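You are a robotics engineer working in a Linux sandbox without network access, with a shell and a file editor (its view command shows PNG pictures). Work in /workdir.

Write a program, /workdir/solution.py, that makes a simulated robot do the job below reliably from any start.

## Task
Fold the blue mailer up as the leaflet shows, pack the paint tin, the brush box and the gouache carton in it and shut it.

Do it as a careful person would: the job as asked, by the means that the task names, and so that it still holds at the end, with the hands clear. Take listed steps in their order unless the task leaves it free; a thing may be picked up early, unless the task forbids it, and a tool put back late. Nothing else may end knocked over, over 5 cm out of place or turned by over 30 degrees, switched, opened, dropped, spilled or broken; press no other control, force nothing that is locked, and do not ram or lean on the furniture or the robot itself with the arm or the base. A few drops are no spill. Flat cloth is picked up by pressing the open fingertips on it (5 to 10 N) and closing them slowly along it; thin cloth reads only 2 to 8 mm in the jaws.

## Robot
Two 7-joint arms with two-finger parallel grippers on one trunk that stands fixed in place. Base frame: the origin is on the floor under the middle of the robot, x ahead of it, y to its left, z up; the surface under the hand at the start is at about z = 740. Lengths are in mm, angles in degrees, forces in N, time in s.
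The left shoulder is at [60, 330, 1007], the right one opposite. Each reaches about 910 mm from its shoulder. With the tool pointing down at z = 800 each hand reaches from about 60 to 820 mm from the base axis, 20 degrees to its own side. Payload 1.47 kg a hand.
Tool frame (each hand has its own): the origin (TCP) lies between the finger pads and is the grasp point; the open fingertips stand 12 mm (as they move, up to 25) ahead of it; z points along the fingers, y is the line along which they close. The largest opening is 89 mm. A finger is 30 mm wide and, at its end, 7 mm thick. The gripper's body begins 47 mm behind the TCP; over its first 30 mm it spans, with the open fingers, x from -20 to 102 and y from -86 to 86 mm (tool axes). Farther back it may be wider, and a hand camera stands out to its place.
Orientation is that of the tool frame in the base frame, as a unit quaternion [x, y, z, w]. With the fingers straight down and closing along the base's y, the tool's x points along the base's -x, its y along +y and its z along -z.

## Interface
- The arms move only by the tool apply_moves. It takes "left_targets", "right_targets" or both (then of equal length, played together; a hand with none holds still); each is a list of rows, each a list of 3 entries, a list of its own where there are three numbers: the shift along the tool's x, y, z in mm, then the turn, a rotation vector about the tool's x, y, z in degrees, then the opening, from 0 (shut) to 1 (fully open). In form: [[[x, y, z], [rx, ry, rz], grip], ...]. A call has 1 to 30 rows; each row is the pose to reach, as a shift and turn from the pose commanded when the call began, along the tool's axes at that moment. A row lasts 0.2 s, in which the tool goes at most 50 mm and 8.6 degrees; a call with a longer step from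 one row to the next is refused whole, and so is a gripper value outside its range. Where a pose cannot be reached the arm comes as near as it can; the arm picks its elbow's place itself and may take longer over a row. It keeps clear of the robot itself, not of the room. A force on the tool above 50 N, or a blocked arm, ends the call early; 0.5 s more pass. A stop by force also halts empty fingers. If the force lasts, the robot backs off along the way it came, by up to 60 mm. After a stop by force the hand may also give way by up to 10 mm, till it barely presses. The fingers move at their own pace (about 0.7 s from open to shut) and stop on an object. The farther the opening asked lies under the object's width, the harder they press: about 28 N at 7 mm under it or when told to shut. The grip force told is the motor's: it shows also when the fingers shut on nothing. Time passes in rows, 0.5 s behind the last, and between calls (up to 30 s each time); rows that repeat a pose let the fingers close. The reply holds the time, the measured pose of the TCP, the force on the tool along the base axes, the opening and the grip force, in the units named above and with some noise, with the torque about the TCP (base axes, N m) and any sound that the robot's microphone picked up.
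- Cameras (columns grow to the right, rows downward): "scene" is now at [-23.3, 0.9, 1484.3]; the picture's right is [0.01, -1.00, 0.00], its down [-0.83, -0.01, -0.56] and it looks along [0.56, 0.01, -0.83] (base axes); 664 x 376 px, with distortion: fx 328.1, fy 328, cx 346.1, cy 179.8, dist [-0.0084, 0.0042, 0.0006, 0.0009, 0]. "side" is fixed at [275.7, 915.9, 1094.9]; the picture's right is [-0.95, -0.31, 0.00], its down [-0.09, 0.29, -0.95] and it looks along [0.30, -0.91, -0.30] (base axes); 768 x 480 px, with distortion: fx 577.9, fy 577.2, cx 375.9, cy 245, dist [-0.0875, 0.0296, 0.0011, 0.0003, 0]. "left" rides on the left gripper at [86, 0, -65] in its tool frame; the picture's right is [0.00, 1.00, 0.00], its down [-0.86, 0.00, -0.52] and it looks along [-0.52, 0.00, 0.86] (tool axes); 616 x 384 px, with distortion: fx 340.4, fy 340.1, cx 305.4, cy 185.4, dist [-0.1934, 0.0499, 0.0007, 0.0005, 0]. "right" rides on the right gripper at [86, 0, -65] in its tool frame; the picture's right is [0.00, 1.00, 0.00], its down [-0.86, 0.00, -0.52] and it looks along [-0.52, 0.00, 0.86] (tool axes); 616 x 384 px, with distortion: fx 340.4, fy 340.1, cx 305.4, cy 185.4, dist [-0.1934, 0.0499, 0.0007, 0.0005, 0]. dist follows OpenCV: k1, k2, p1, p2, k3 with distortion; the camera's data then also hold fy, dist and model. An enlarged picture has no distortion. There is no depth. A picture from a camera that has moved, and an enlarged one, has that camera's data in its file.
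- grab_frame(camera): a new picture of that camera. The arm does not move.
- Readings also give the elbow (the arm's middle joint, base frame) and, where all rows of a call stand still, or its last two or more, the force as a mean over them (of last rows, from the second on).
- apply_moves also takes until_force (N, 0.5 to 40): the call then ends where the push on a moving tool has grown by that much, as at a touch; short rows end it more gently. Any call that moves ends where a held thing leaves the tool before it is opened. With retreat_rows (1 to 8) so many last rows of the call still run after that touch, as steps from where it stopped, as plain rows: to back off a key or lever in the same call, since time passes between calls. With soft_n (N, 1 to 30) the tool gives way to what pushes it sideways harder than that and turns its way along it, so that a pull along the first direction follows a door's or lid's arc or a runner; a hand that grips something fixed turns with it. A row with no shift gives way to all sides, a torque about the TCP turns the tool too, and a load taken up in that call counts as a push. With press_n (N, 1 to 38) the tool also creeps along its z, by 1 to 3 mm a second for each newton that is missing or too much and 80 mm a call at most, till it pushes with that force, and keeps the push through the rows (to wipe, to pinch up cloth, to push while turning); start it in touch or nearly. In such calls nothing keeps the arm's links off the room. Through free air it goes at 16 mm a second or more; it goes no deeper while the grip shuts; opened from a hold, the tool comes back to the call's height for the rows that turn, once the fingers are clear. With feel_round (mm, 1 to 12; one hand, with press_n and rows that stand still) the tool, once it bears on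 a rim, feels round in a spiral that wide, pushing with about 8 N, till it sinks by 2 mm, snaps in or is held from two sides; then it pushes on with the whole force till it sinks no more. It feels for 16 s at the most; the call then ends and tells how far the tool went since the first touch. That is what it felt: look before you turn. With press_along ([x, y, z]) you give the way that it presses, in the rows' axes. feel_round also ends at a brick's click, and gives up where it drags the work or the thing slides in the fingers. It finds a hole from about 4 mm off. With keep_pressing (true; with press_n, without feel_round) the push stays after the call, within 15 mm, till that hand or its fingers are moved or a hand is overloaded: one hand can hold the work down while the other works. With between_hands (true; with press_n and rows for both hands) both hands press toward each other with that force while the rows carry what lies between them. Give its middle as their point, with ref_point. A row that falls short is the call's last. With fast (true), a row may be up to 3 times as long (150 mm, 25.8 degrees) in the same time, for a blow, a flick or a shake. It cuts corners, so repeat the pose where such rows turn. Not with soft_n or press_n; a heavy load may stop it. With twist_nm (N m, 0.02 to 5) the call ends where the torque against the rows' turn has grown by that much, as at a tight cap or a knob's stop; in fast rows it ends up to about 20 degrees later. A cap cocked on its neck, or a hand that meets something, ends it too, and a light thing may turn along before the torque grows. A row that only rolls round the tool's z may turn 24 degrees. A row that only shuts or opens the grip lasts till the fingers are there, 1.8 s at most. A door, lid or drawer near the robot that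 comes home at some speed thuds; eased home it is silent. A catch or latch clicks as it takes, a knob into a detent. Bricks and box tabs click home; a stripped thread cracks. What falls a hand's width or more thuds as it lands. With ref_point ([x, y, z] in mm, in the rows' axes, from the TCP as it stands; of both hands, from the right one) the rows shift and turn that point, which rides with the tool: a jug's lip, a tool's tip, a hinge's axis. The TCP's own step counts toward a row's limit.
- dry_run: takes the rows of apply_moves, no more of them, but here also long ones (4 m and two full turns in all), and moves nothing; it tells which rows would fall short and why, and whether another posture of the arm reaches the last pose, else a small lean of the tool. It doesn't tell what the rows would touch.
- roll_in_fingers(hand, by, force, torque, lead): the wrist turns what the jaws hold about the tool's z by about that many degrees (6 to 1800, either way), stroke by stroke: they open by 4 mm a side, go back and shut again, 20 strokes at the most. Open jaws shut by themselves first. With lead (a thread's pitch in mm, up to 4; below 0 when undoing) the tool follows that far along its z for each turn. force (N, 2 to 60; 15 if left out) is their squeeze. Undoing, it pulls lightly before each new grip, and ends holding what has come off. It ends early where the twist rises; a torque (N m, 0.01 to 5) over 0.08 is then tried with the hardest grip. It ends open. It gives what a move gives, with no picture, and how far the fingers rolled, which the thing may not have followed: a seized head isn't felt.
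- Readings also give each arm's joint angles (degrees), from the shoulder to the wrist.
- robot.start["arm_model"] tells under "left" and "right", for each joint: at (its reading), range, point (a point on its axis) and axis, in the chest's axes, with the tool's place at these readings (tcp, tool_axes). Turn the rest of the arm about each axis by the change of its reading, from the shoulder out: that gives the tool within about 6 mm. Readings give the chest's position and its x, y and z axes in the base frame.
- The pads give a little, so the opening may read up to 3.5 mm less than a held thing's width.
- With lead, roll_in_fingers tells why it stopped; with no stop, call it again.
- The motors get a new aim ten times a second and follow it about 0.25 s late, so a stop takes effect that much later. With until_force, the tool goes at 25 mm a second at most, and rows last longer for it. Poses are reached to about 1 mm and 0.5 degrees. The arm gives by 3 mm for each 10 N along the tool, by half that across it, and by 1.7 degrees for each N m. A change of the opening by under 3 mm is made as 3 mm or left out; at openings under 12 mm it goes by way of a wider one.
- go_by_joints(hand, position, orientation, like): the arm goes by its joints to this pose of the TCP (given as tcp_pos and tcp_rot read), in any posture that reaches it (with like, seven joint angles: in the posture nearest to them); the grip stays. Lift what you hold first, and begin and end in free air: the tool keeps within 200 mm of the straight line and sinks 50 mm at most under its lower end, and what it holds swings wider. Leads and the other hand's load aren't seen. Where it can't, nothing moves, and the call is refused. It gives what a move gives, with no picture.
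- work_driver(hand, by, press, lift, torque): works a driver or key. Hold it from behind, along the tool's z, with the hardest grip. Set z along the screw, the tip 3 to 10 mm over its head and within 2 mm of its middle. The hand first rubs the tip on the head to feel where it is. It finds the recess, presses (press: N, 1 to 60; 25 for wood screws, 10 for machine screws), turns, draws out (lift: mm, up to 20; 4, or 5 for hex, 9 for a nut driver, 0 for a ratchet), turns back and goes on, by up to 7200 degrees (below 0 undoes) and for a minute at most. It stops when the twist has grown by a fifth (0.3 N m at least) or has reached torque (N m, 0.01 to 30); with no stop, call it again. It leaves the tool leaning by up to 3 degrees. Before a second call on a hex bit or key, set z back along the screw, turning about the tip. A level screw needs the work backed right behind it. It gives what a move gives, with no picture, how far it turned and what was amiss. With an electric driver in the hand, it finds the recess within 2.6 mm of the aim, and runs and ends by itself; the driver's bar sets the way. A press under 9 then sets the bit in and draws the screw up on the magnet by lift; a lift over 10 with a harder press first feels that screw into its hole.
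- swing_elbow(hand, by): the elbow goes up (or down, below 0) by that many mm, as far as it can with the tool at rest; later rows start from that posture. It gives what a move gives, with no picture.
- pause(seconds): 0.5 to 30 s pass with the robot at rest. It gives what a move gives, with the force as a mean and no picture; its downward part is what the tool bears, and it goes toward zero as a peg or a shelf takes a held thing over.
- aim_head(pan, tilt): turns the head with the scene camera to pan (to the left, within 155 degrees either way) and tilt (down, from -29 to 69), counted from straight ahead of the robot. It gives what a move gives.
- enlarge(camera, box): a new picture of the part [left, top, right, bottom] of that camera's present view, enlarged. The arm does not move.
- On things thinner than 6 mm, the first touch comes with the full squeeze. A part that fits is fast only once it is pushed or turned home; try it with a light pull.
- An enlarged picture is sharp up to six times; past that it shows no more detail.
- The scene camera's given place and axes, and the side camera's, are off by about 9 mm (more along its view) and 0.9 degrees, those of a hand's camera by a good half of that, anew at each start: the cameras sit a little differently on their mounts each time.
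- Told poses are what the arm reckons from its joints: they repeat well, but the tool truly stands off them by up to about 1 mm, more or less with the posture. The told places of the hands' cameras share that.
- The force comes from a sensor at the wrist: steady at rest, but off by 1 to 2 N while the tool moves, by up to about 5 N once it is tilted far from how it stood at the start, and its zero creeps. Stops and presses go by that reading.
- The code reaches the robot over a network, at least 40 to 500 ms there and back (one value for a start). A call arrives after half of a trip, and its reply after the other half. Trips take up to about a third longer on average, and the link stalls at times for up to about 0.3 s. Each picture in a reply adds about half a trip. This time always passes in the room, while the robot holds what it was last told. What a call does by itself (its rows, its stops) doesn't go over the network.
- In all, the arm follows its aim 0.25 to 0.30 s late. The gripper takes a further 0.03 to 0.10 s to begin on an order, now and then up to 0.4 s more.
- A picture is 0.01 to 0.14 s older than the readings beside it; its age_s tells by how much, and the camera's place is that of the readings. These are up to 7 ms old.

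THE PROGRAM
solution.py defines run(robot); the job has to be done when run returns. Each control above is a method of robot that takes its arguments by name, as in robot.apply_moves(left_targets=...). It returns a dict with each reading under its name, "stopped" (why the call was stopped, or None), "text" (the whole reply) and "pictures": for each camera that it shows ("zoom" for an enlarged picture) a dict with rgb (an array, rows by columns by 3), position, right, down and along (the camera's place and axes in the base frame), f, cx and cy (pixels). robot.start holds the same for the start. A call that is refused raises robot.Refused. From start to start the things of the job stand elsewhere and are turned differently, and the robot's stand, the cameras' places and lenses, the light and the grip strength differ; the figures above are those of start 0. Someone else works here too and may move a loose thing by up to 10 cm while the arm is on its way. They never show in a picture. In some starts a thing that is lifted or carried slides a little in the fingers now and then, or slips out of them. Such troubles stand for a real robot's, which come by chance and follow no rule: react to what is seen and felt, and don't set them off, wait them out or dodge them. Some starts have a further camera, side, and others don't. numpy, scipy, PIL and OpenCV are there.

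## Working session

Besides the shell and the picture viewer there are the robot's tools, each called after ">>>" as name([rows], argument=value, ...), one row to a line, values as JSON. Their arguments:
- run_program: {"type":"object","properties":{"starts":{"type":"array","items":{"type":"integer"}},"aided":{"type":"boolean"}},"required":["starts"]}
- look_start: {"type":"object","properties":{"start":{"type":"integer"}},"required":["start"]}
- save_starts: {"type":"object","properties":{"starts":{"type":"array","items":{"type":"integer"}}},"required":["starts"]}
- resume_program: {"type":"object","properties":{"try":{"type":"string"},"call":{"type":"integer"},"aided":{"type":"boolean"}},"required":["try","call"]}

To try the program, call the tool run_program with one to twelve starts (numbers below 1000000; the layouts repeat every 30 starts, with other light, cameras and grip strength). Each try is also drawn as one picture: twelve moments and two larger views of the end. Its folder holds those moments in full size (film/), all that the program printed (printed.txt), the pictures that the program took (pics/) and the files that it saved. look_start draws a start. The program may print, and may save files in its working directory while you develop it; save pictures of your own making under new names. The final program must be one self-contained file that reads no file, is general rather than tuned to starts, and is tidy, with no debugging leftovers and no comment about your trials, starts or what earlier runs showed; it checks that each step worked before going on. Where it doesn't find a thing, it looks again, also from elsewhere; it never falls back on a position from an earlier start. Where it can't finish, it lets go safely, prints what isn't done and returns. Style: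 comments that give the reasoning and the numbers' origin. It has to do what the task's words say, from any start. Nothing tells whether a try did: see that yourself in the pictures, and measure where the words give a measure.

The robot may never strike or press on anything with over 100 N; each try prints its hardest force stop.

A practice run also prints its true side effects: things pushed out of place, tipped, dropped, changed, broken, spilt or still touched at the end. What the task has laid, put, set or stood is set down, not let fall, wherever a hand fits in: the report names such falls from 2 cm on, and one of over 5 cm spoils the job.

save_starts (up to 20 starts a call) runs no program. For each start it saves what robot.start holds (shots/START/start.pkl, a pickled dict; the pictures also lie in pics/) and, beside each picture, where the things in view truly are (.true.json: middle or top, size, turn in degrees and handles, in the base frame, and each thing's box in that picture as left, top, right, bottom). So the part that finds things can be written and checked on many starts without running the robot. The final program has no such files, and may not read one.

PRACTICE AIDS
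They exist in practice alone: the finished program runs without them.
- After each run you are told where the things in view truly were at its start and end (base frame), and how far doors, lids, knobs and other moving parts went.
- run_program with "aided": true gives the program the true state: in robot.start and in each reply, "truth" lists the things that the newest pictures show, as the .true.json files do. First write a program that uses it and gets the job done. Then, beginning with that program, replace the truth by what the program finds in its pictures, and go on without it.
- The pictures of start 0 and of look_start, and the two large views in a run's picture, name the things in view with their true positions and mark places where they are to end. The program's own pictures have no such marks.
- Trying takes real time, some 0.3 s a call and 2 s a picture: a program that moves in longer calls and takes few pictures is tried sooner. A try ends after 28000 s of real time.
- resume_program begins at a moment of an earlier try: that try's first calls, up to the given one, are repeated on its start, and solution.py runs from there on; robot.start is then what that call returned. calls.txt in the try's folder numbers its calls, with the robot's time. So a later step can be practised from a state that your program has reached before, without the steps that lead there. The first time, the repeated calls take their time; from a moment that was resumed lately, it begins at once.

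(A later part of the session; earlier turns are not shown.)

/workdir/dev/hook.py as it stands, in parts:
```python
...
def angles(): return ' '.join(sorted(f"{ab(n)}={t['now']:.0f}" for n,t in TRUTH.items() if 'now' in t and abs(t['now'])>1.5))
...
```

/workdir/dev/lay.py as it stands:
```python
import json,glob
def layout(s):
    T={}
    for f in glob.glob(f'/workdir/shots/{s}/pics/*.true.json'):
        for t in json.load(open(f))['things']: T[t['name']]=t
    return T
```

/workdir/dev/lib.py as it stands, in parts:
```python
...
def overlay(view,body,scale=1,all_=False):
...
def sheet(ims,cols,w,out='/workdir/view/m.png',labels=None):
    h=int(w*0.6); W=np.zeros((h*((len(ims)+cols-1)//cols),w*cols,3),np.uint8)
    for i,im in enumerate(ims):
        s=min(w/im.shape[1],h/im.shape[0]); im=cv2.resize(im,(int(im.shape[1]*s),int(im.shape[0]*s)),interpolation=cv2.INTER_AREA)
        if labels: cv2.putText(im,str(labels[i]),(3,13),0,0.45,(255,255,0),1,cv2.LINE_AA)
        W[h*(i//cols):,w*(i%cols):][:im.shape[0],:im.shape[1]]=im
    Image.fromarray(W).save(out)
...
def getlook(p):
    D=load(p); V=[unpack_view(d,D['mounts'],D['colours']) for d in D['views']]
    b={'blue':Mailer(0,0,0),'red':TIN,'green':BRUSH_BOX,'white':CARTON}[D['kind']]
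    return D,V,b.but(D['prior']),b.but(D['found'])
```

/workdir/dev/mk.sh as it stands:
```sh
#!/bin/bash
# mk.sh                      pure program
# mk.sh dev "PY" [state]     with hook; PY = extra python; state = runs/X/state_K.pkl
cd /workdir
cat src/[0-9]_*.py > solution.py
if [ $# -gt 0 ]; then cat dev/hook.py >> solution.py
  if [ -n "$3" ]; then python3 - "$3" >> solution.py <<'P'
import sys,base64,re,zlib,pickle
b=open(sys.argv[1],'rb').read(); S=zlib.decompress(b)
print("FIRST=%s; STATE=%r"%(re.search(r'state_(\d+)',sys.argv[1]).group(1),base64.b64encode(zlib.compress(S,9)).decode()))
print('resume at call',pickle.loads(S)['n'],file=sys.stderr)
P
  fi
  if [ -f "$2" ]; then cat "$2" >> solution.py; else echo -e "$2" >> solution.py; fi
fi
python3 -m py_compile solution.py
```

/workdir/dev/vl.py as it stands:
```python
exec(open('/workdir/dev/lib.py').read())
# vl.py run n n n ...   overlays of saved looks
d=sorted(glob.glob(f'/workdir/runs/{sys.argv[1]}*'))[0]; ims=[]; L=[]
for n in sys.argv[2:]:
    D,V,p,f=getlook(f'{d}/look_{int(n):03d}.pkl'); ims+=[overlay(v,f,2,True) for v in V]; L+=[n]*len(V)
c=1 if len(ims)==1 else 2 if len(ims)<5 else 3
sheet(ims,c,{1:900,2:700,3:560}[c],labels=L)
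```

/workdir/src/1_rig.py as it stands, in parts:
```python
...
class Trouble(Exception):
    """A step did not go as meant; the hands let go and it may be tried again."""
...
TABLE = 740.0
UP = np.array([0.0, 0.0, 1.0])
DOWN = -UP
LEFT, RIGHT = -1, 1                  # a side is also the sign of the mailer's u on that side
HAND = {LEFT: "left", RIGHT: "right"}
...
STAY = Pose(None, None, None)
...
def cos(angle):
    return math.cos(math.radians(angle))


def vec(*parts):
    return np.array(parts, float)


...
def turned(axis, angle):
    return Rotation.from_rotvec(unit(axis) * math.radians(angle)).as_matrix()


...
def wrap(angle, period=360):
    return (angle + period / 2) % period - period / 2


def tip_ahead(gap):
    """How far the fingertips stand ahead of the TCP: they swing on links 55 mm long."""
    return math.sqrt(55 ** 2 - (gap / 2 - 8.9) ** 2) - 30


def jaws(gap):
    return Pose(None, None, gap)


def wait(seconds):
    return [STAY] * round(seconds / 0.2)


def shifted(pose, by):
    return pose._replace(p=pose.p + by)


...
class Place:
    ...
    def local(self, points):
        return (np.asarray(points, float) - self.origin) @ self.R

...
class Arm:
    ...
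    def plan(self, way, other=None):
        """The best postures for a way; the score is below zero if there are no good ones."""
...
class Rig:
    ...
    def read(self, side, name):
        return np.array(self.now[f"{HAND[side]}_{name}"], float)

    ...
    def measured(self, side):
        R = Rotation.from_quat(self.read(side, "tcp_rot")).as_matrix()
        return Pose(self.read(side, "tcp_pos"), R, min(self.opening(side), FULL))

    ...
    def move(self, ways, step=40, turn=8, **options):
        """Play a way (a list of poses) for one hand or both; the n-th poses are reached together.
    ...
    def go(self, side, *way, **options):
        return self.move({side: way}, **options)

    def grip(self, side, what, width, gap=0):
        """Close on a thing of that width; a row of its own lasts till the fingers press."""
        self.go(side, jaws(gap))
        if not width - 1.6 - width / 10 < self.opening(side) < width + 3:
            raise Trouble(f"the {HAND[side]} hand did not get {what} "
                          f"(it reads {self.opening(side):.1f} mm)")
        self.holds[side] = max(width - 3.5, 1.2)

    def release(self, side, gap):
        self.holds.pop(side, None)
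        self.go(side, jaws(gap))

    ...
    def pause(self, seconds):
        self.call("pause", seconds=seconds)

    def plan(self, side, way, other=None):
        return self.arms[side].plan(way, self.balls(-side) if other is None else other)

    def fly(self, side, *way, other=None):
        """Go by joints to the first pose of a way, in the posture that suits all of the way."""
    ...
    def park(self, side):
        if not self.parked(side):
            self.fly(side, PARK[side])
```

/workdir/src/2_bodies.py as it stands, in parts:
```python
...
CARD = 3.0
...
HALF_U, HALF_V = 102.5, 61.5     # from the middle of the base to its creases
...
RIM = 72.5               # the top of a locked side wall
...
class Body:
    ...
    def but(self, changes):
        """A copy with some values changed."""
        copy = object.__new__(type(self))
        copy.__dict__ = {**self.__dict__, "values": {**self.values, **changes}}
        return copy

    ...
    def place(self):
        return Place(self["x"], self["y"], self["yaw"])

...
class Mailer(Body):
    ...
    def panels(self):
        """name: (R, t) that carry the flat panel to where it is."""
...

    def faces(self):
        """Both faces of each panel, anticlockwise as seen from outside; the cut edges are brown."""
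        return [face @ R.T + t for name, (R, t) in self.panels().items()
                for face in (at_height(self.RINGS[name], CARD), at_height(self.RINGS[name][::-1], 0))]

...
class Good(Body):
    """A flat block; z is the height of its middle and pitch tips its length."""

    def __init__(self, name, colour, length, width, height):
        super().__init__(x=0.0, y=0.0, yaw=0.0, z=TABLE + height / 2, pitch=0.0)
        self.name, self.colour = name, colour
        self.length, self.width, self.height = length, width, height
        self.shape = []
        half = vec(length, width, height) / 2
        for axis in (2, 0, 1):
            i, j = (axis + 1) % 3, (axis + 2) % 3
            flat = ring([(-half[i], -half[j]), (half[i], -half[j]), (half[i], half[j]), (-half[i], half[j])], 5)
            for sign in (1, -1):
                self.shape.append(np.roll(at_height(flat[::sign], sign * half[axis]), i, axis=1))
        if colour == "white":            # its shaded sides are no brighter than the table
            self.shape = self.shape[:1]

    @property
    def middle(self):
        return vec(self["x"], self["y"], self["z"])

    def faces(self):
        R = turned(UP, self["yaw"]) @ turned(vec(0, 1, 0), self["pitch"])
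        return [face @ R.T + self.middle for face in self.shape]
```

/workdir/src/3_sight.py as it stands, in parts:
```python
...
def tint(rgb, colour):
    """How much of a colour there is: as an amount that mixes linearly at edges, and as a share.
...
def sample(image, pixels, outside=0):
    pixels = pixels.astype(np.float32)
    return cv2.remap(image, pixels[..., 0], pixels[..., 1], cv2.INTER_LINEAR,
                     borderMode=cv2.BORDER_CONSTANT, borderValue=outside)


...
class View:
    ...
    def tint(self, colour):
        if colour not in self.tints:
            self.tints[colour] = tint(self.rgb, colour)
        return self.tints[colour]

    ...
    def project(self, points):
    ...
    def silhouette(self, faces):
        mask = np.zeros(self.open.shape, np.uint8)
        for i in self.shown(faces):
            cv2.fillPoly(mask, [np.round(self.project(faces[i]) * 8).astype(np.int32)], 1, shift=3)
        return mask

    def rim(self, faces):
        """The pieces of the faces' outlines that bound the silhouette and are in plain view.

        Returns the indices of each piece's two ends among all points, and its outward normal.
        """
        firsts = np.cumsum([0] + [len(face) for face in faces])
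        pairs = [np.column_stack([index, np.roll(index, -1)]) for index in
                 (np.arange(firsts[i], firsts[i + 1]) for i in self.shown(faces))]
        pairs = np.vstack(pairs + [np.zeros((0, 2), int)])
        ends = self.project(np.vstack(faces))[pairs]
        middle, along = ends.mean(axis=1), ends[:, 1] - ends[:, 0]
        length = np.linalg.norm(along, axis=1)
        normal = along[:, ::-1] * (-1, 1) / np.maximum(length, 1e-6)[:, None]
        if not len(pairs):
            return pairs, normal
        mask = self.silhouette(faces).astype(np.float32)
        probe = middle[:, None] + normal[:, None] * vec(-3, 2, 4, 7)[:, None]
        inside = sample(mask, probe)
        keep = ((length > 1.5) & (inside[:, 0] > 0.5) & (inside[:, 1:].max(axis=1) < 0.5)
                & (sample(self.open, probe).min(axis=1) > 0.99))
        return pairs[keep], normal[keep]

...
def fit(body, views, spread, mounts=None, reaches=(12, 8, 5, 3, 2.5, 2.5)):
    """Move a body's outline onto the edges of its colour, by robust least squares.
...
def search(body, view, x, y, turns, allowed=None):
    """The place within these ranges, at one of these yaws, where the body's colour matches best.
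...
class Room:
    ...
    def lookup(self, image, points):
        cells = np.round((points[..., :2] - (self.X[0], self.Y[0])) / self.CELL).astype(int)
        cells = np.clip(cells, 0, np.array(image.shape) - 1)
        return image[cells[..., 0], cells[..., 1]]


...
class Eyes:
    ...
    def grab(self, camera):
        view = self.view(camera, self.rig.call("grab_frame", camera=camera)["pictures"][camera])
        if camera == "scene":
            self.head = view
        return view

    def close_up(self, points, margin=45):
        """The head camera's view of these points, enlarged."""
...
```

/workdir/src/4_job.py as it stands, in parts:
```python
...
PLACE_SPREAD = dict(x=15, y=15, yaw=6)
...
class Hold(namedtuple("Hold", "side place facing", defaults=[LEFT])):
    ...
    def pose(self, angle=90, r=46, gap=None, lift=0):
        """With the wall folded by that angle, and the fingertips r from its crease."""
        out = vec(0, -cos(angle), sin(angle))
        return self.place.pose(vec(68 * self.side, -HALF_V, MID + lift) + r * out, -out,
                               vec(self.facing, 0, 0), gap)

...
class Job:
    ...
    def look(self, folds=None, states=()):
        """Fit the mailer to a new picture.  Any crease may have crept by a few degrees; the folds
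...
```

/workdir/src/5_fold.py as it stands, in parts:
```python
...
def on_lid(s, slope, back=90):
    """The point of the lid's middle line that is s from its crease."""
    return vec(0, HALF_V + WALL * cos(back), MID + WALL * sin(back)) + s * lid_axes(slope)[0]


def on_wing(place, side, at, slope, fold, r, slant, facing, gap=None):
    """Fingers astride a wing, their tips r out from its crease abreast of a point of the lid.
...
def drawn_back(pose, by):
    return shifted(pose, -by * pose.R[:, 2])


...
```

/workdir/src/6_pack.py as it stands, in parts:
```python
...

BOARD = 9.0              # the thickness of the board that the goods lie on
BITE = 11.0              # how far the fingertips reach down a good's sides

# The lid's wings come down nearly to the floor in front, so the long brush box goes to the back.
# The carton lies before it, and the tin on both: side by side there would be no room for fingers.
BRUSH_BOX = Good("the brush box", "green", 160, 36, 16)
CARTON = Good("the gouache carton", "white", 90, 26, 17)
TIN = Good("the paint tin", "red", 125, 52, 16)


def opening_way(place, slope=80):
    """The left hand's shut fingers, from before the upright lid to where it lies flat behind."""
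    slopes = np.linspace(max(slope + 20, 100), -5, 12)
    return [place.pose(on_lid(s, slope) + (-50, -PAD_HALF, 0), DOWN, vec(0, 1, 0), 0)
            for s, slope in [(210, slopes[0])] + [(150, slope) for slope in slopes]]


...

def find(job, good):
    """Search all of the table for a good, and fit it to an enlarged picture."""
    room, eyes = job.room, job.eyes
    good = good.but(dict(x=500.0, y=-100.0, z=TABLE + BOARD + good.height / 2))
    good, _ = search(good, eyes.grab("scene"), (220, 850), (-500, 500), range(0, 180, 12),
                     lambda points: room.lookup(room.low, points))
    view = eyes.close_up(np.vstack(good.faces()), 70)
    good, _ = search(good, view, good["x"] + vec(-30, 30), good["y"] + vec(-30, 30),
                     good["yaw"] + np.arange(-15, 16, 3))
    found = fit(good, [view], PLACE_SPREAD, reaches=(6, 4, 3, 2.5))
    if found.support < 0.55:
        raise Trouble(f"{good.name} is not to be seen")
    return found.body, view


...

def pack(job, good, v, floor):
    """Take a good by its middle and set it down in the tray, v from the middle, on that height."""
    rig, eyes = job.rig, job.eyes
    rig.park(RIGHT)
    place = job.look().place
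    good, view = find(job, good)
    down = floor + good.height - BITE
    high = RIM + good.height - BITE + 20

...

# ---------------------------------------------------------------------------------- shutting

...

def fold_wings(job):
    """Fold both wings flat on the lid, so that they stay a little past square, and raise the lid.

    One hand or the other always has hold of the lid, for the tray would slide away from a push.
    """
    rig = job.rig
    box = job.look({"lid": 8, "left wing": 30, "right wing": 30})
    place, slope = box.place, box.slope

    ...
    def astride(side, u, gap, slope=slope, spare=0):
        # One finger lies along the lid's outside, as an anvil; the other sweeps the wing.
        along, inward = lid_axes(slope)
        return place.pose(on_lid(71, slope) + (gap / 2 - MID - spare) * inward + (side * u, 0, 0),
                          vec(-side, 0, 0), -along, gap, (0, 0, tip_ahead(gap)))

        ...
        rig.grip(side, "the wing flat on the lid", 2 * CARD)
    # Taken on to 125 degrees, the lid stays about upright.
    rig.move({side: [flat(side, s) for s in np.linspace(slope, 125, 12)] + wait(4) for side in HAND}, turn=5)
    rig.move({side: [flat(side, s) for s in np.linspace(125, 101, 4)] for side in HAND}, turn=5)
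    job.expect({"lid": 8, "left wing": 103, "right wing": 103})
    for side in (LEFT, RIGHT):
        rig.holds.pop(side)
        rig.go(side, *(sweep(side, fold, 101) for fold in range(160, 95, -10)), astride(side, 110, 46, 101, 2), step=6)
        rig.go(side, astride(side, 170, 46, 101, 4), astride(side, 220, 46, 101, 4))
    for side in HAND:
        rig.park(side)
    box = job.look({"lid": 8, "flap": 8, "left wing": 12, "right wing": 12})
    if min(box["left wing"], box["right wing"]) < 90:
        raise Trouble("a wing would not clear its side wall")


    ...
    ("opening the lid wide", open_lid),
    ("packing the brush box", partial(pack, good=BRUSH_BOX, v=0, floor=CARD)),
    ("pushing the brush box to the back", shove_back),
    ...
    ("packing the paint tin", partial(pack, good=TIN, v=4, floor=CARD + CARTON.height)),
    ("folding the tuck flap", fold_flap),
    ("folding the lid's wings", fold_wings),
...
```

View /workdir/view/m.png

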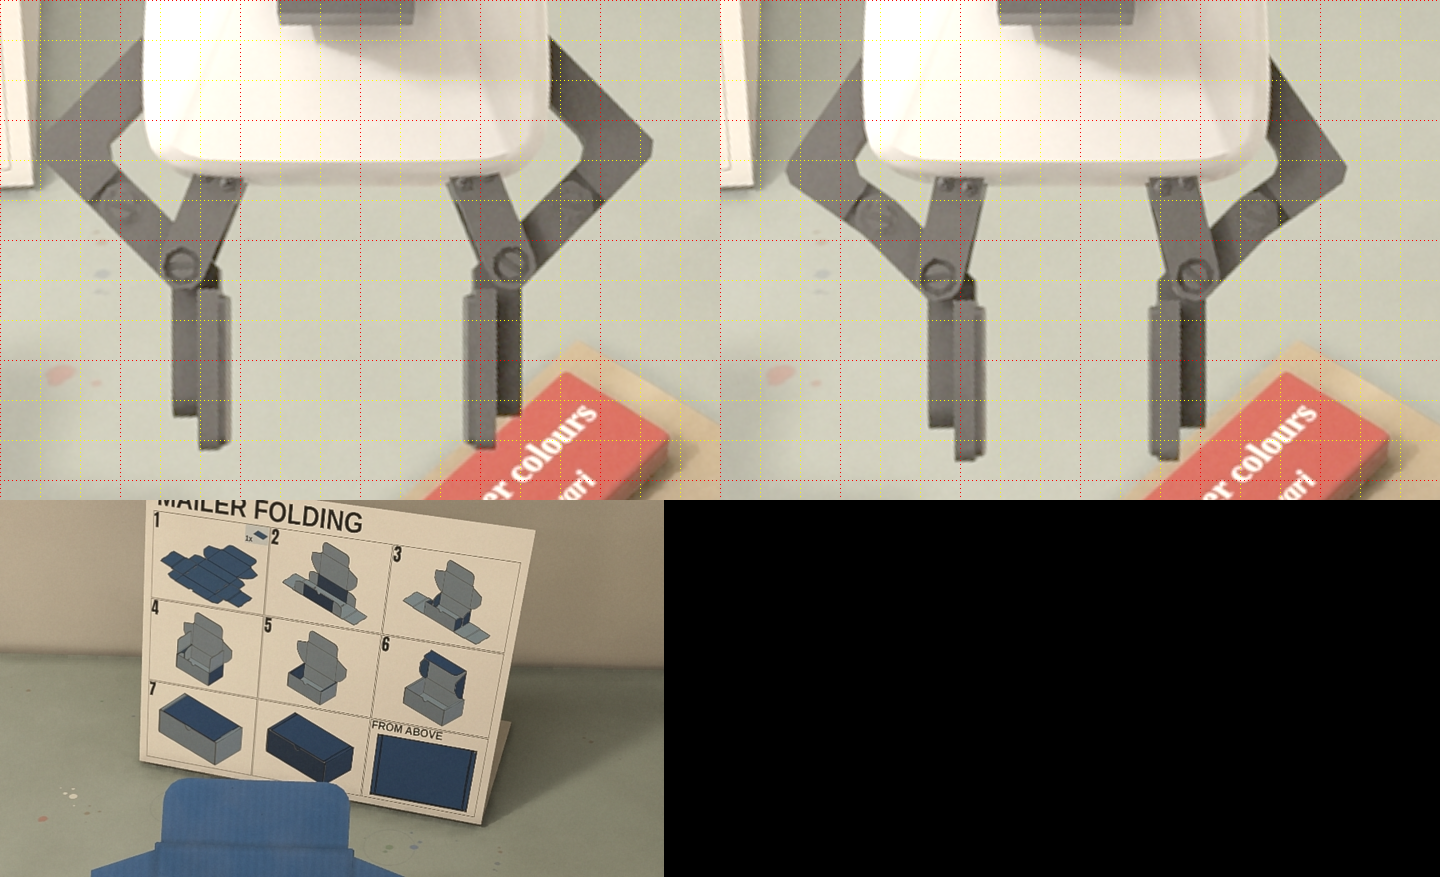

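```bash
cd /workdir; export OMP_NUM_THREADS=1; cp -r src dev/src_0410; python3 - <<'E'
s=open('src/6_pack.py').read()
a=s.index('BOARD = 9.0'); b=s.index('def opening_way')
s=s[:a]+'''BOARD = 9.0              # the thickness of the board that the goods lie on
BITE = 8.5               # how far the fingertips reach down a good's sides: they thicken above that

# Side by side the goods would leave no room for fingers, so they are stacked in the middle.
TIN = Good("the paint tin", "red", 125, 52, 16)
BRUSH_BOX = Good("the brush box", "green", 160, 36, 16)
CARTON = Good("the gouache carton", "white", 90, 26, 17)
GOODS = (TIN, BRUSH_BOX, CARTON)


'''+s[b:]
a=s.index('def find(job'); b=s.index('# ---------------------------------------------------------------------------------- shutting')
s=s[:a]+'''def bed(good):
    """The height at which a good is to lie in the tray."""
    return CARD + sum(other.height for other in GOODS[:[other.name for other in GOODS].index(good.name)])


def refind(good, views, reach, spread):
    """Fit a good that lies within this reach of where it is thought to be."""
    good, _ = search(good, views[-1], good["x"] + vec(-reach, reach), good["y"] + vec(-reach, reach),
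                     good["yaw"] + np.arange(-15, 16, 3))
    found = fit(good, views, spread, reaches=(6, 4, 3, 2.5))
    if found.support < 0.55:
        raise Trouble(f"{good.name} is not where it seemed to be")
    return found.body


def find(job, good):
    """Search all of the table for a good, and fit it to an enlarged picture."""
    room, eyes = job.room, job.eyes
    wide = eyes.grab("scene")
    good = good.but(dict(x=500.0, y=-100.0, z=TABLE + BOARD + good.height / 2))
    good, _ = search(good, wide, (220, 850), (-500, 500), range(0, 180, 12),
                     lambda points: room.lookup(room.low, points))
    # If its line of sight leads into the tray, it lies there and not on the board.
    sight = good.middle - wide.position
    x, y, z = good.middle + sight * (bed(good) - BOARD) / sight[2]
    if (np.abs(job.box.place.local((x, y, z))[:2]) < (HALF_U, HALF_V)).all():
        good = good.but(dict(x=x, y=y, z=z))
    return refind(good, [eyes.close_up(np.vstack(good.faces()), 70)], 30, PLACE_SPREAD)


def is_packed(job, good):
    """Whether it lies in the tray, clear of where the wings (u = 90) and the flap come down."""
    corners = job.box.place.local(np.vstack(good.faces()))
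    return np.abs(corners[:, 0]).max() < 84.5 and np.abs(corners[:, 1]).max() < 45


def over_good(place, good, u, w, facing, gap=None):
    """A hand with its jaws across a good's width; the point is between its fingertips."""
    return place.pose((u, 0, w), DOWN, vec(facing, 0, 0), gap, (0, 0, tip_ahead(good.width)))


def pick_up(job, good):
    """Grip a good.  Returns how the hand lies on it: the turn of its camera, and how far off its
    middle it holds it."""
    rig, eyes = job.rig, job.eyes

    def on(depth, u=0, gap=None):
        top = good["z"] + good.height / 2 - TABLE
        return over_good(good.place, good, u, top - depth, facing, gap)

    def merit(choice):
        nonlocal good, facing
        good, facing = choice
        way = [on(-75), on(BITE), on(-90)] + [over_good(job.box.place, good, 0, w, facing) for w in (110, 10)]
        return rig.plan(RIGHT, way).score - abs(wrap(good["yaw"] - job.box["yaw"])) / 20

    facing = 1
    good, facing = max(itertools.product((good, good.but({"yaw": good["yaw"] + 180})), (1, -1)), key=merit)
    rig.go(RIGHT, jaws(good.width + 24))
    rig.fly(RIGHT, on(-75), on(BITE), *(over_good(job.box.place, good, 0, w, facing) for w in (110, 10)))
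    # The hand's camera is the truer one.  Its two pictures give the height as well, and the last
    # shows that the good is still there.
    views = []
    for height, reach in ((75, 30), (14, 8)):
        rig.go(RIGHT, on(-height), STAY, step=25)
        views.append(eyes.grab("right"))
        good = refind(good, views, reach, dict(x=8, y=8, yaw=4, z=6))
    for spare, u in ((12, 0), (6, 0), (6, 20), (6, -20)):      # a neighbour may lie close by
        rig.go(RIGHT, on(-8, u, good.width + spare), STAY, STAY, step=15)
        rig.go(RIGHT, on(BITE, u), step=5, until_force=5)
        if rig.measured(RIGHT).p[2] < on(5.5).p[2]:
            rig.grip(RIGHT, good.name, good.width, good.width - 5)
            return facing, u
        rig.go(RIGHT, on(-8, u), step=15)
    raise Trouble(f"the fingers find no room beside {good.name}")


def set_down(rig, good, pose):
    """Lower the good toward a pose till it stands, and open just enough."""
    rig.go(RIGHT, pose, step=4, until_force=4)
    rig.release(RIGHT, good.width + 5)


def pack(job, good):
    """Set a good in the middle of the tray, on the ones before it."""
    rig = job.rig
    rig.park(RIGHT)
    job.look()
    good = find(job, good)
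    if is_packed(job, good):
        return
    facing, u = pick_up(job, good)
    taken = rig.told[RIGHT]._replace(gap=None)
    tips = good.height - BITE                    # over the good's underside

    def above(w):
        return over_good(job.box.place, good, u, w + tips, facing)

    high = above(RIM + 15)
    lifted = shifted(taken, UP * (high.p[2] - taken.p[2]))
    try:
        rig.go(RIGHT, lifted, high, STAY, step=25)
        job.look()
        rig.go(RIGHT, above(RIM + 15), STAY, step=15)
        rig.go(RIGHT, above(bed(good) - 5), step=4, until_force=4)
        if rig.measured(RIGHT).p[2] > above(bed(good) + 15).p[2]:
            raise Trouble(f"{good.name} caught on something")
    except Trouble:
        if RIGHT in rig.holds:                   # back to where it came from
            rig.go(RIGHT, rig.told[RIGHT]._replace(p=vec(*rig.told[RIGHT].p[:2], high.p[2])), lifted,
                   shifted(taken, 15 * UP), step=25)
            rig.go(RIGHT, shifted(taken, 5 * DOWN), step=4, until_force=4)
            rig.release(RIGHT, good.width + 8)
        raise
    rig.release(RIGHT, good.width + 4)
    rig.go(RIGHT, above(bed(good) + 15), step=8)
    rig.go(RIGHT, above(130))
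    rig.park(RIGHT)
    job.look()
    if not is_packed(job, find(job, good)):
        raise Trouble(f"{good.name} does not lie as it should")


'''+s[b:]
a=s.index('    ("packing the brush box"'); b=s.index('    ("folding the tuck flap"')
s=s[:a]+'''    *((f"packing {good.name}", partial(pack, good=good)) for good in GOODS),
'''+s[b:]
a=s.index('def set_down'); b=s.index('def pack(job')
s=s[:a]+s[b:]
open('src/6_pack.py','w').write(s)
E
dev/mk.sh dev "TRIES=3; LAST=11" runs/062_start0/state_8.pkl
```

```text
resume at call 195
```

>>> resume_program(try="062_start0", call=195, aided=true)

```text
start 0: the program ran to its end; ended at 476 s after 29 calls; force stops 0; side effects: none; picture: runs/065_start0/film.png
truly, at the start (base frame, mm): blue mailer middle [510.0, 226.0, 741.0], turned -120.0 degrees; paint tin middle [546.0, -226.0, 757.0], turned -57.0 degrees; blue mailer inside top [514.0, 224.0, 743.0], turned -120.0 degrees; brush box middle [480.0, -268.0, 757.0], turned -57.0 degrees; gouache carton middle [424.0, -304.0, 757.0], turned -57.0 degrees; blue mailer right front ear middle [365.0, 163.0, 741.0], turned to -0.0 degrees (shut 90.0, open 0.0); blue mailer right outer wall middle [441.0, 107.0, 741.0], turned to 0.0 degrees (shut 90.0, open 0.0); blue mailer right wall top middle [422.0, 74.0, 741.0], turned to 0.0 degrees (shut 90.0, open 0.0); blue mailer front wall middle [427.0, 274.0, 741.0], turned to 0.0 degrees (shut 90.0, open 0.0); goods board middle [487.0, -264.0, 744.0], turned -57.0 degrees; blue mailer right inner wall middle [404.0, 42.0, 741.0], turned to 0.0 degrees (shut 90.0, open 0.0); blue mailer right back ear middle [529.0, 69.0, 741.0], turned to 0.0 degrees (shut 90.0, open 0.0); blue mailer back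 wall middle [594.0, 178.0, 741.0], turned to -0.0 degrees (shut 90.0, open 0.0); blue mailer left front ear middle [492.0, 384.0, 741.0], turned to -0.0 degrees (shut 90.0, open 0.0); blue mailer left outer wall middle [579.0, 346.0, 741.0], turned to 0.0 degrees (shut 90.0, open 0.0); blue mailer right lid wing middle [617.0, 29.0, 741.0], turned to 0.0 degrees (shut 90.0, open 0.0)
truly, at the end (base frame, mm): blue mailer middle [445.0, 138.0, 741.0], turned -90.0 degrees; paint tin middle [445.0, 141.0, 751.0], turned -90.0 degrees; blue mailer inside top [449.0, 138.0, 743.0], turned -90.0 degrees; brush box middle [480.0, -268.0, 757.0], turned -57.0 degrees; gouache carton middle [424.0, -304.0, 757.0], turned -57.0 degrees; goods board middle [487.0, -264.0, 744.0], turned -57.0 degrees; blue mailer left wall top middle [446.0, 239.0, 811.0], turned to 83.1 degrees (shut 90.0, open 0.0); blue mailer left lid wing middle [560.0, 255.0, 843.0], turned to -1.4 degrees (shut 90.0, open 0.0); blue mailer left front ear middle [412.0, 239.0, 775.0], turned to 89.6 degrees (shut 90.0, open 0.0); blue mailer left outer wall middle [446.0, 242.0, 776.0], turned to 89.6 degrees (shut 90.0, open 0.0); blue mailer left inner wall middle [446.0, 235.0, 777.0], turned to 96.3 degrees (shut 90.0, open 0.0); blue mailer right lid wing middle [558.0, 20.0, 843.0], turned to 0.1 degrees (shut 90.0, open 0.0); blue mailer right wall top middle [445.0, 38.0, 811.0], turned to 79.5 degrees (shut 90.0, open 0.0); blue mailer right outer wall middle [445.0, 35.0, 776.0], turned to 89.7 degrees (shut 90.0, open 0.0); blue mailer right front ear middle [411.0, 39.0, 775.0], turned to 89.6 degrees (shut 90.0, open 0.0); blue mailer right inner wall middle [445.0, 42.0, 778.0], turned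 to 99.8 degrees (shut 90.0, open 0.0)
truly, parts that move: blue mailer right front ear turns from 90 (shut) to 0 (open) degrees: -0 at the start, -0 to 89.6 on the way, 89.6 at the end; blue mailer right outer wall turns from 90 (shut) to 0 (open) degrees: 0 at the start, 0 to 89.7 on the way, 89.7 at the end; blue mailer right wall top turns from 90 (shut) to 0 (open) degrees: 0 at the start, 0 to 79.5 on the way, 79.5 at the end; blue mailer front wall turns from 90 (shut) to 0 (open) degrees: 0 at the start, 0 to 90.2 on the way, 90.2 at the end; blue mailer right inner wall turns from 90 (shut) to 0 (open) degrees: 0 at the start, 0 to 99.8 on the way, 99.8 at the end; blue mailer right back ear turns from 90 (shut) to 0 (open) degrees: 0 at the start, 0 to 89.6 on the way, 89.6 at the end; blue mailer back wall turns from 90 (shut) to 0 (open) degrees: -0 at the start, -0 to 89 on the way, 88.9 at the end; blue mailer left front ear turns from 90 (shut) to 0 (open) degrees: -0 at the start, -0 to 89.6 on the way, 89.6 at the end
   fit 196 s0.95 (443,139,-90) e(3,2,-0)
   fit 198 s0.60 red err [1.2 3.  0.  1.6]
   fit 202 s1.00 red err [ 1.3 -1.9 -7.1 -0.2]
   fit 204 s1.00 red err [ 1.  -1.6 -6.4 -0.2]
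   fit 209 s0.90 (443,139,-90) e(3,2,-0)
   fit 216 s0.93 (448,140,-90) e(3,2,-0)
   fit 218 s0.46 red err [-0.6  3.8  0.   0. ]
Trouble in packing the paint tin: the paint tin is not where it seemed to be.
   fit 219 s0.92 (448,140,-90) e(3,2,-0)
   fit 221 s0.46 red err [-0.6  3.8  0.   0. ]
Trouble in packing the paint tin: the paint tin is not where it seemed to be.
   fit 222 s0.92 (448,140,-90) e(3,2,-0)
   fit 224 s0.46 red err [-0.6  3.8  0.  -0. ]
Trouble in packing the paint tin: the paint tin is not where it seemed to be.
Not done: packing the paint tin, packing the brush box, packing the gouache carton.
BW=89 FW=90 LBE=90 LFE=90 LIW=96 LOW=90 LWT=83 RBE=90 RFE=90 RIW=100 ROW=90 RWT=80 lid=-56
```

```bash
cd /workdir; export OMP_NUM_THREADS=1; cut -d'|' -f1,2 runs/065_start0/trace.txt | cut -c1-60 | sed -n 5,16p;  grep -o "@.*" runs/065_start0/trace.txt | tr '\n' ';'; python3 dev/vl.py 065 198 204 218
```

```text
205 apply 448s | BW=89 LIW=96 LOW=90 LWT=83 RBE=90 RIW=100 R
206 apply 450s | BW=89 LIW=96 LOW=90 LWT=83 RBE=90 RIW=100 R
207 apply 451s | BW=89 LIW=96 LOW=90 LWT=83 RBE=90 RIW=100 R
208 apply 456s |r 0,-0,93 F-0,0,-2 g52 
210 apply 458s |r -0,0,93 F0,0,-2 g52 
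211 apply 464s |r 0,0,8 F0,-0,-2 g52 
212 apply 465s |r 0,0,8 F0,0,-1 g56 
213 apply 466s |r -0,-0,24 F0,-0,-1 g56 
214 apply 468s |r 1,-1,135 F0,-0,-1 g56 
215 go_by 471s | LIW=96 LOW=90 LWT=83 RBE=90 RFE=90 RIW=100 
@2,-3,1 0;@2,-3,1 0;@2,-3,1 0;@2,-3,1 0;@2,-3,1 0;@2,-3,1 0;@2,-3,1 0;@2,-3,1 0;@2,-3,1 0;@1,-2,4 0 t2;@1,2,1 0;@1,2,1 0;@1,2,1 0;@1,2,1 0;
```

View /workdir/view/m.png

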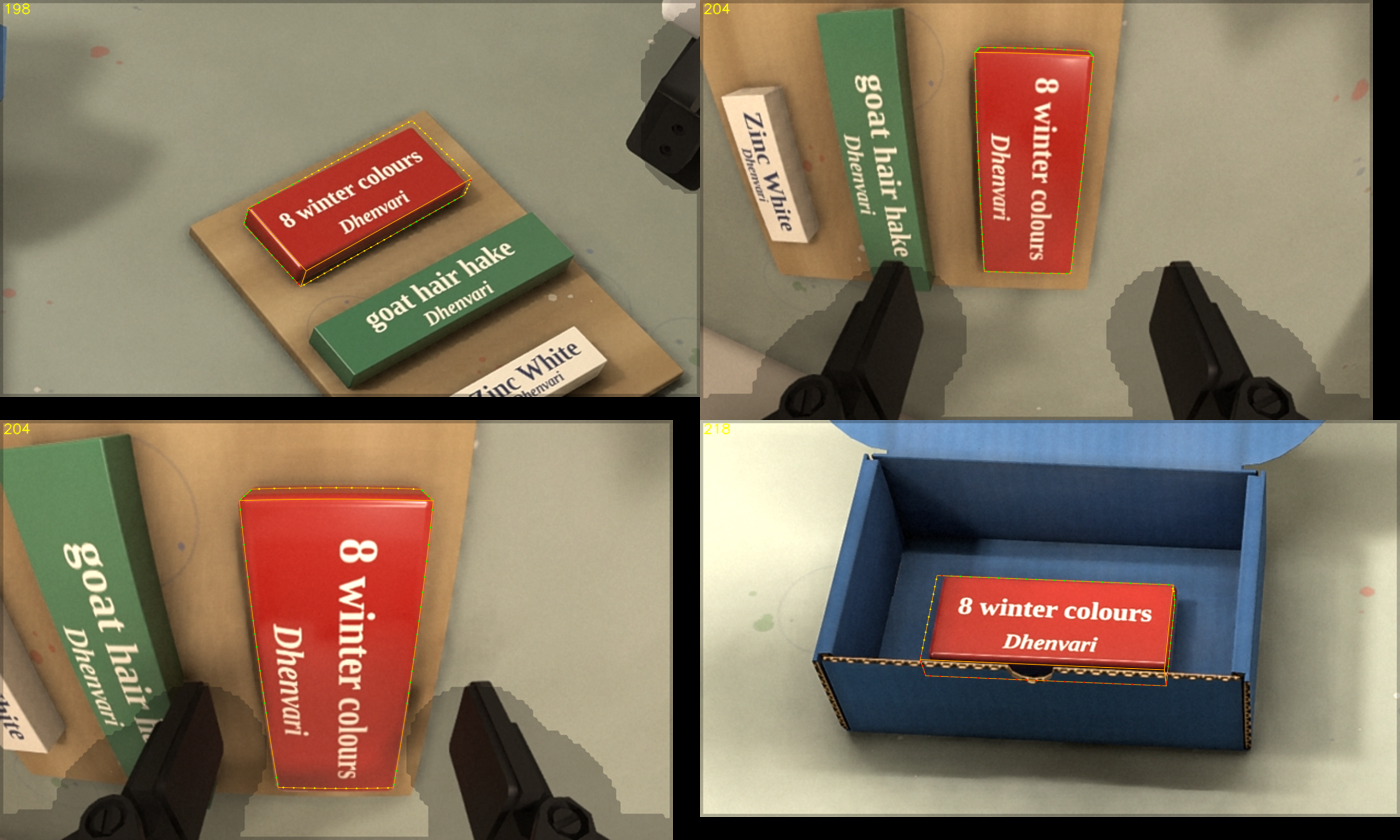

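```bash
cd /workdir; export OMP_NUM_THREADS=1; cat > dev/t19.py <<'E'
exec(open('/workdir/dev/lib.py').read())
GN={'red':'paint tin','green':'brush box','white':'gouache carton'}
class G2(Good):
    def faces(s):
        k=vec(s['l']/s.length,s['w']/s.width,s['h']/s.height)
        R = turned(UP, s["yaw"]); return [(f*k) @ R.T + s.middle for f in s.shape]
def conv(g):
    o=object.__new__(G2); o.__dict__={**g.__dict__,'values':{**g.values,'l':g.length,'w':g.width,'h':g.height}}; return o
for r,n,zf in (('065',204,1),('065',204,0),('065',198,0),('063',198,0),('063',222,0),('063',202,0),('063',226,0)):
    D,V,p,f=getlook(f'/workdir/runs/{r}_start0/look_{n}.pkl'); t=D['truth'][GN[D['kind']]]
    if r=='063': V=V[-1:]
    g=conv(f).but(dict(z=749+f.height/2)); sp=dict(x=8,y=8,yaw=4,l=5,w=5,h=3,**(dict(z=10) if zf else {}))
    F=fit(g,V,sp,reaches=(8,6,4,3,2.5)); b=F.body; print(n,D['kind'],f'{F.support:.2f}',b.middle-t['centre'],vec(b['l'],b['w'],b['h']),vec(*[F.doubt[k] for k in 'lwh']))
E
python3 dev/t19.py
```

```text
204 red 1.00 [-0.  -0.  -3.4] [122.7  50.7  16.5] [1.9 0.9 2.6]
204 red 1.00 [-0.7  1.1  0. ] [120.9  49.9  13.8] [1.5 0.6 2.2]
198 red 1.00 [-0.2  4.7  0. ] [121.2  49.5  14.9] [1.3 0.9 1.8]
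198 green 0.94 [1.  4.7 0. ] [157.7  35.1  15.7] [1.5 0.8 2. ]
222 white 1.00 [0.9 4.9 0.5] [89.2 25.6 17. ] [1.3 0.7 3. ]
202 green 0.97 [-1.6  2.8  0. ] [160.9  35.2  16.3] [4.8 0.6 2.9]
226 white 1.00 [-0.6  0.7  0.5] [88.5 25.6 17.1] [1.6 0.7 2.9]
```

```bash
cd /workdir; export OMP_NUM_THREADS=1; python3 - <<'E'
import re
def sub(f,a,b):
    s=open(f).read(); assert s.count(a)==1,(f,a,s.count(a)); open(f,'w').write(s.replace(a,b))
f='src/2_bodies.py'
sub(f,'''    def faces(self):
        """Both faces of each panel, anticlockwise as seen from outside; the cut edges are brown."""
        return [face @ R.T + t for name, (R, t) in self.panels().items()
''','''    def faces(self, names=CUT):
        """Both faces of each panel, anticlockwise as seen from outside; the cut edges are brown."""
        return [face @ R.T + t for name, (R, t) in self.panels().items() if name in names
''')
sub(f,'''    """A flat block; z is the height of its middle and pitch tips its length."""

    def __init__(self, name, colour, length, width, height):
        super().__init__(x=0.0, y=0.0, yaw=0.0, z=TABLE + height / 2, pitch=0.0)''','''    """A flat block; z is the height of its middle.  Rounded edges make it look smaller all round."""

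    def __init__(self, name, colour, length, width, height, rounding=0.3):
        super().__init__(x=0.0, y=0.0, yaw=0.0, z=TABLE + height / 2)''')
sub(f,'half = vec(length, width, height) / 2\n','half = vec(length, width, height) / 2 - rounding\n')
sub(f,'''        R = turned(UP, self["yaw"]) @ turned(vec(0, 1, 0), self["pitch"])
        return [face @ R.T + self.middle for face in self.shape]''','''        R = turned(UP, self["yaw"])
        return [face @ R.T + self.middle for face in self.shape]''')
f='src/3_sight.py'
sub(f,'''    def rim(self, faces):''','''    def hide(self, faces):
        """Mark what lies behind these faces as unseen."""
        self.open = self.open * (1 - cv2.dilate(self.silhouette(faces), np.ones((7, 7))))
        return self

    def rim(self, faces):''')
f='src/6_pack.py'
sub(f,'"red", 125, 52, 16)','"red", 125, 52, 16, rounding=1.4)')
sub(f,'''    return refind(good, [eyes.close_up(np.vstack(good.faces()), 70)], 30, PLACE_SPREAD)''','''    view = eyes.close_up(np.vstack(good.faces()), 70).hide(job.box.faces(["front"]))
    return refind(good, [view], 30, PLACE_SPREAD)''')
sub(f,'''        rig.go(side, astride(side, 170, 46, 101, 4), astride(side, 220, 46, 101, 4))
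    for side in HAND:
''','''        rig.go(side, astride(side, 170, 46, 101, 4), astride(side, 220, 46, 101, 4))
    spread_wings(job)
    for side in HAND:
''')
sub(f,'''def fold_wings(job):''','''def spread_wings(job, fold=80):
    """Bend both wings back to square: there is only 10 mm between the brush box and the walls.

    The hands pull against each other, each with its inner finger behind a wing's edge.
    """
    rig, place, slope = job.rig, job.box.place, job.box.slope

    def hook(side, out):
        pose = on_wing(place, side, on_lid(71, slope), slope, 70, 36, 18, 1, 45)
        return shifted(pose, place.R @ (side * out, 0, 0))

    for side in HAND:
        print(rig.plan(side, [drawn_back(hook(side, -21), 70), hook(side, -21), hook(side, 15)]).score)
        rig.fly(side, drawn_back(hook(side, -21), 70), hook(side, -21), hook(side, 15))
    rig.move({side: [hook(side, -21), STAY] for side in HAND}, step=20)
    for fold in FOLDS:
        rig.move({side: [hook(side, 1.5 + 59 * cos(fold)), *wait(1.5)] for side in HAND}, step=5)
        print(fold, angles())
        rig.move({side: [hook(side, -21), STAY] for side in HAND}, step=8)
        rig.pause(3)
        print('  ->', angles())
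    rig.move({side: [drawn_back(hook(side, -21), 70)] for side in HAND}, step=20)


def fold_wings(job):''')
sub(f,'''box["right wing"]) < 90:''','''box["right wing"]) < 78:''')
E
dev/mk.sh dev "TRIES=3; FOLDS=(88,84,80,76)" runs/062_start0/state_8.pkl
```

```text
resume at call 195
```

>>> resume_program(try="062_start0", call=195, aided=true)

```text
start 0: the program ran to its end; ended at 509 s after 52 calls; force stops 0; side effects: none; picture: runs/066_start0/film.png
truly, at the start (base frame, mm): blue mailer middle [510.0, 226.0, 741.0], turned -120.0 degrees; paint tin middle [546.0, -226.0, 757.0], turned -57.0 degrees; blue mailer inside top [514.0, 224.0, 743.0], turned -120.0 degrees; brush box middle [480.0, -268.0, 757.0], turned -57.0 degrees; gouache carton middle [424.0, -304.0, 757.0], turned -57.0 degrees; blue mailer right front ear middle [365.0, 163.0, 741.0], turned to -0.0 degrees (shut 90.0, open 0.0); blue mailer right outer wall middle [441.0, 107.0, 741.0], turned to 0.0 degrees (shut 90.0, open 0.0); blue mailer right wall top middle [422.0, 74.0, 741.0], turned to 0.0 degrees (shut 90.0, open 0.0); blue mailer front wall middle [427.0, 274.0, 741.0], turned to 0.0 degrees (shut 90.0, open 0.0); goods board middle [487.0, -264.0, 744.0], turned -57.0 degrees; blue mailer right inner wall middle [404.0, 42.0, 741.0], turned to 0.0 degrees (shut 90.0, open 0.0); blue mailer right back ear middle [529.0, 69.0, 741.0], turned to 0.0 degrees (shut 90.0, open 0.0); blue mailer back wall middle [594.0, 178.0, 741.0], turned to -0.0 degrees (shut 90.0, open 0.0); blue mailer left front ear middle [492.0, 384.0, 741.0], turned to -0.0 degrees (shut 90.0, open 0.0); blue mailer left outer wall middle [579.0, 346.0, 741.0], turned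 to 0.0 degrees (shut 90.0, open 0.0); blue mailer right lid wing middle [617.0, 29.0, 741.0], turned to 0.0 degrees (shut 90.0, open 0.0)
truly, at the end (base frame, mm): blue mailer middle [443.0, 138.0, 741.0], turned -90.0 degrees; paint tin middle [444.0, 137.0, 751.0], turned -90.0 degrees; blue mailer inside top [447.0, 138.0, 743.0], turned -90.0 degrees; brush box middle [446.0, 141.0, 767.0], turned -90.0 degrees; gouache carton middle [424.0, -304.0, 757.0], turned -57.0 degrees; goods board middle [487.0, -264.0, 744.0], turned -57.0 degrees; blue mailer left wall top middle [443.0, 238.0, 811.0], turned to 83.1 degrees (shut 90.0, open 0.0); blue mailer left lid wing middle [558.0, 255.0, 842.0], turned to -1.4 degrees (shut 90.0, open 0.0); blue mailer left front ear middle [410.0, 238.0, 775.0], turned to 89.6 degrees (shut 90.0, open 0.0); blue mailer left outer wall middle [443.0, 242.0, 776.0], turned to 89.6 degrees (shut 90.0, open 0.0); blue mailer left inner wall middle [443.0, 234.0, 777.0], turned to 96.3 degrees (shut 90.0, open 0.0); blue mailer right lid wing middle [556.0, 20.0, 843.0], turned to 0.1 degrees (shut 90.0, open 0.0); blue mailer right wall top middle [442.0, 38.0, 811.0], turned to 79.5 degrees (shut 90.0, open 0.0); blue mailer right outer wall middle [442.0, 35.0, 776.0], turned to 89.7 degrees (shut 90.0, open 0.0); blue mailer right front ear middle [409.0, 38.0, 775.0], turned to 89.6 degrees (shut 90.0, open 0.0); blue mailer right inner wall middle [443.0, 42.0, 778.0], turned to 99.8 degrees (shut 90.0, open 0.0)
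truly, parts that move: blue mailer right front ear turns from 90 (shut) to 0 (open) degrees: -0 at the start, -0 to 89.6 on the way, 89.6 at the end; blue mailer right outer wall turns from 90 (shut) to 0 (open) degrees: 0 at the start, 0 to 89.7 on the way, 89.7 at the end; blue mailer right wall top turns from 90 (shut) to 0 (open) degrees: 0 at the start, 0 to 79.5 on the way, 79.5 at the end; blue mailer front wall turns from 90 (shut) to 0 (open) degrees: 0 at the start, 0 to 90.2 on the way, 90.2 at the end; blue mailer right inner wall turns from 90 (shut) to 0 (open) degrees: 0 at the start, 0 to 99.8 on the way, 99.8 at the end; blue mailer right back ear turns from 90 (shut) to 0 (open) degrees: 0 at the start, 0 to 89.6 on the way, 89.6 at the end; blue mailer back wall turns from 90 (shut) to 0 (open) degrees: -0 at the start, -0 to 89 on the way, 88.9 at the end; blue mailer left front ear turns from 90 (shut) to 0 (open) degrees: -0 at the start, -0 to 89.6 on the way, 89.6 at the end
   fit 196 s0.95 (443,139,-90) e(3,2,-0)
   fit 198 s1.00 red err [-0.1  4.7  0.  -0.1]
   fit 202 s0.87 red err [-0.2  0.4  3.  -0.2]
   fit 204 s1.00 red err [-0.9  1.4  0.6 -0.2]
   fit 209 s0.91 (443,139,-90) e(3,2,-0)
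   fit 216 s0.93 (446,140,-90) e(3,2,-0)
   fit 218 s0.94 red err [ 2.1  2.   0.  -0.2]
== 8 packing the paint tin n=218 t=470 
   fit 219 s0.94 (445,140,-90) e(2,2,-0)
   fit 221 s0.90 green err [ 1.3  4.1  0.  -0. ]
   fit 225 s1.00 green err [-0.5  1.2 -0.6 -0.2]
   fit 227 s1.00 green err [ 0.5 -0.4 -2.2 -0.1]
   fit 232 s0.92 (446,140,-90) e(3,2,-0)
   fit 239 s0.94 (445,140,-90) e(2,2,-0)
   fit 241 s0.51 green err [ 0.8  0.3  0.  -0.3]
Trouble in packing the brush box: the brush box is not where it seemed to be.
   fit 242 s0.93 (445,140,-90) e(2,2,-0)
   fit 244 s0.50 green err [ 0.8  0.3  0.  -0.3]
Trouble in packing the brush box: the brush box is not where it seemed to be.
   fit 245 s0.95 (446,140,-90) e(3,2,-0)
   fit 247 s0.51 green err [ 0.8  0.3  0.  -0.3]
Trouble in packing the brush box: the brush box is not where it seemed to be.
Not done: packing the brush box, packing the gouache carton, folding the tuck flap, folding the lid's wings, shutting the lid.
BW=89 FW=90 LBE=90 LFE=90 LIW=96 LOW=90 LWT=83 RBE=90 RFE=90 RIW=100 ROW=90 RWT=80 lid=-56
```

```bash
cd /workdir; export OMP_NUM_THREADS=1; grep "|r" runs/066_start0/trace.txt | sed 's/ | .*@/ @/'; python3 dev/vl.py 066 241 239; python3 - <<'E'
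exec(open('/workdir/dev/lib.py').read())
D,V,p,f=getlook('/workdir/runs/066_start0/look_241.pkl'); v=V[0]
ims=[overlay(v,f,1,True)]+[np.dstack([np.clip(x,0,255).astype(np.uint8)]*3) for x in (v.tint('green')[0]*400+128,v.tint('green')[1]*255)]
D2,V2,p2,f2=getlook('/workdir/runs/066_start0/look_239.pkl'); ims.append(overlay(V2[0],f2,2,True))
sheet(ims,2,700)
for nm,pt in dict(green=f.middle+(12,60,8),tin=f.middle+(-24,50,-8),floor=f.middle+(45,0,-20),back=f.middle+(60,0,10)).items(): print(nm,sample(v.rgb,v.project(pt[None,None]))*100)
E
```

```text
208 apply 456s |r 0,-0,93 F-0,0,-2 g52 @2,-3,1 0
210 apply 458s |r 0,0,93 F0,0,-1 g52 @2,-3,1 0
211 apply 464s |r 0,0,10 F0,-0,-2 g52 @1,-1,2 0
212 apply 465s |r 0,0,10 F0,-0,-0 g56 @1,0,1 0
213 apply 466s |r 0,-0,24 F-0,0,-1 g56 @1,0,1 0
214 apply 467s |r 0,-1,137 F0,-0,-0 g56 @1,0,1 0
231 apply 492s |r 0,0,95 F0,-0,-1 g36 @2,-2,1 0
233 apply 494s |r 0,0,95 F0,-0,-1 g36 @2,-3,1 0
234 apply 499s |r -0,0,24 F0,0,0 g36 @2,-3,1 0
235 apply 500s |r -0,0,24 F0,0,-0 g40 @2,-3,1 0
236 apply 501s |r 1,0,43 F1,0,-1 g40 @2,-3,1 0
237 apply 503s |r 1,-0,136 F0,0,-1 g40 @2,-3,1 0
green [[[48.5 68.4 56.8]]]
tin [[[80.4 45.4 47.9]]]
floor [[[24.  32.5 49.8]]]
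back [[[17.  26.7 42.2]]]
```

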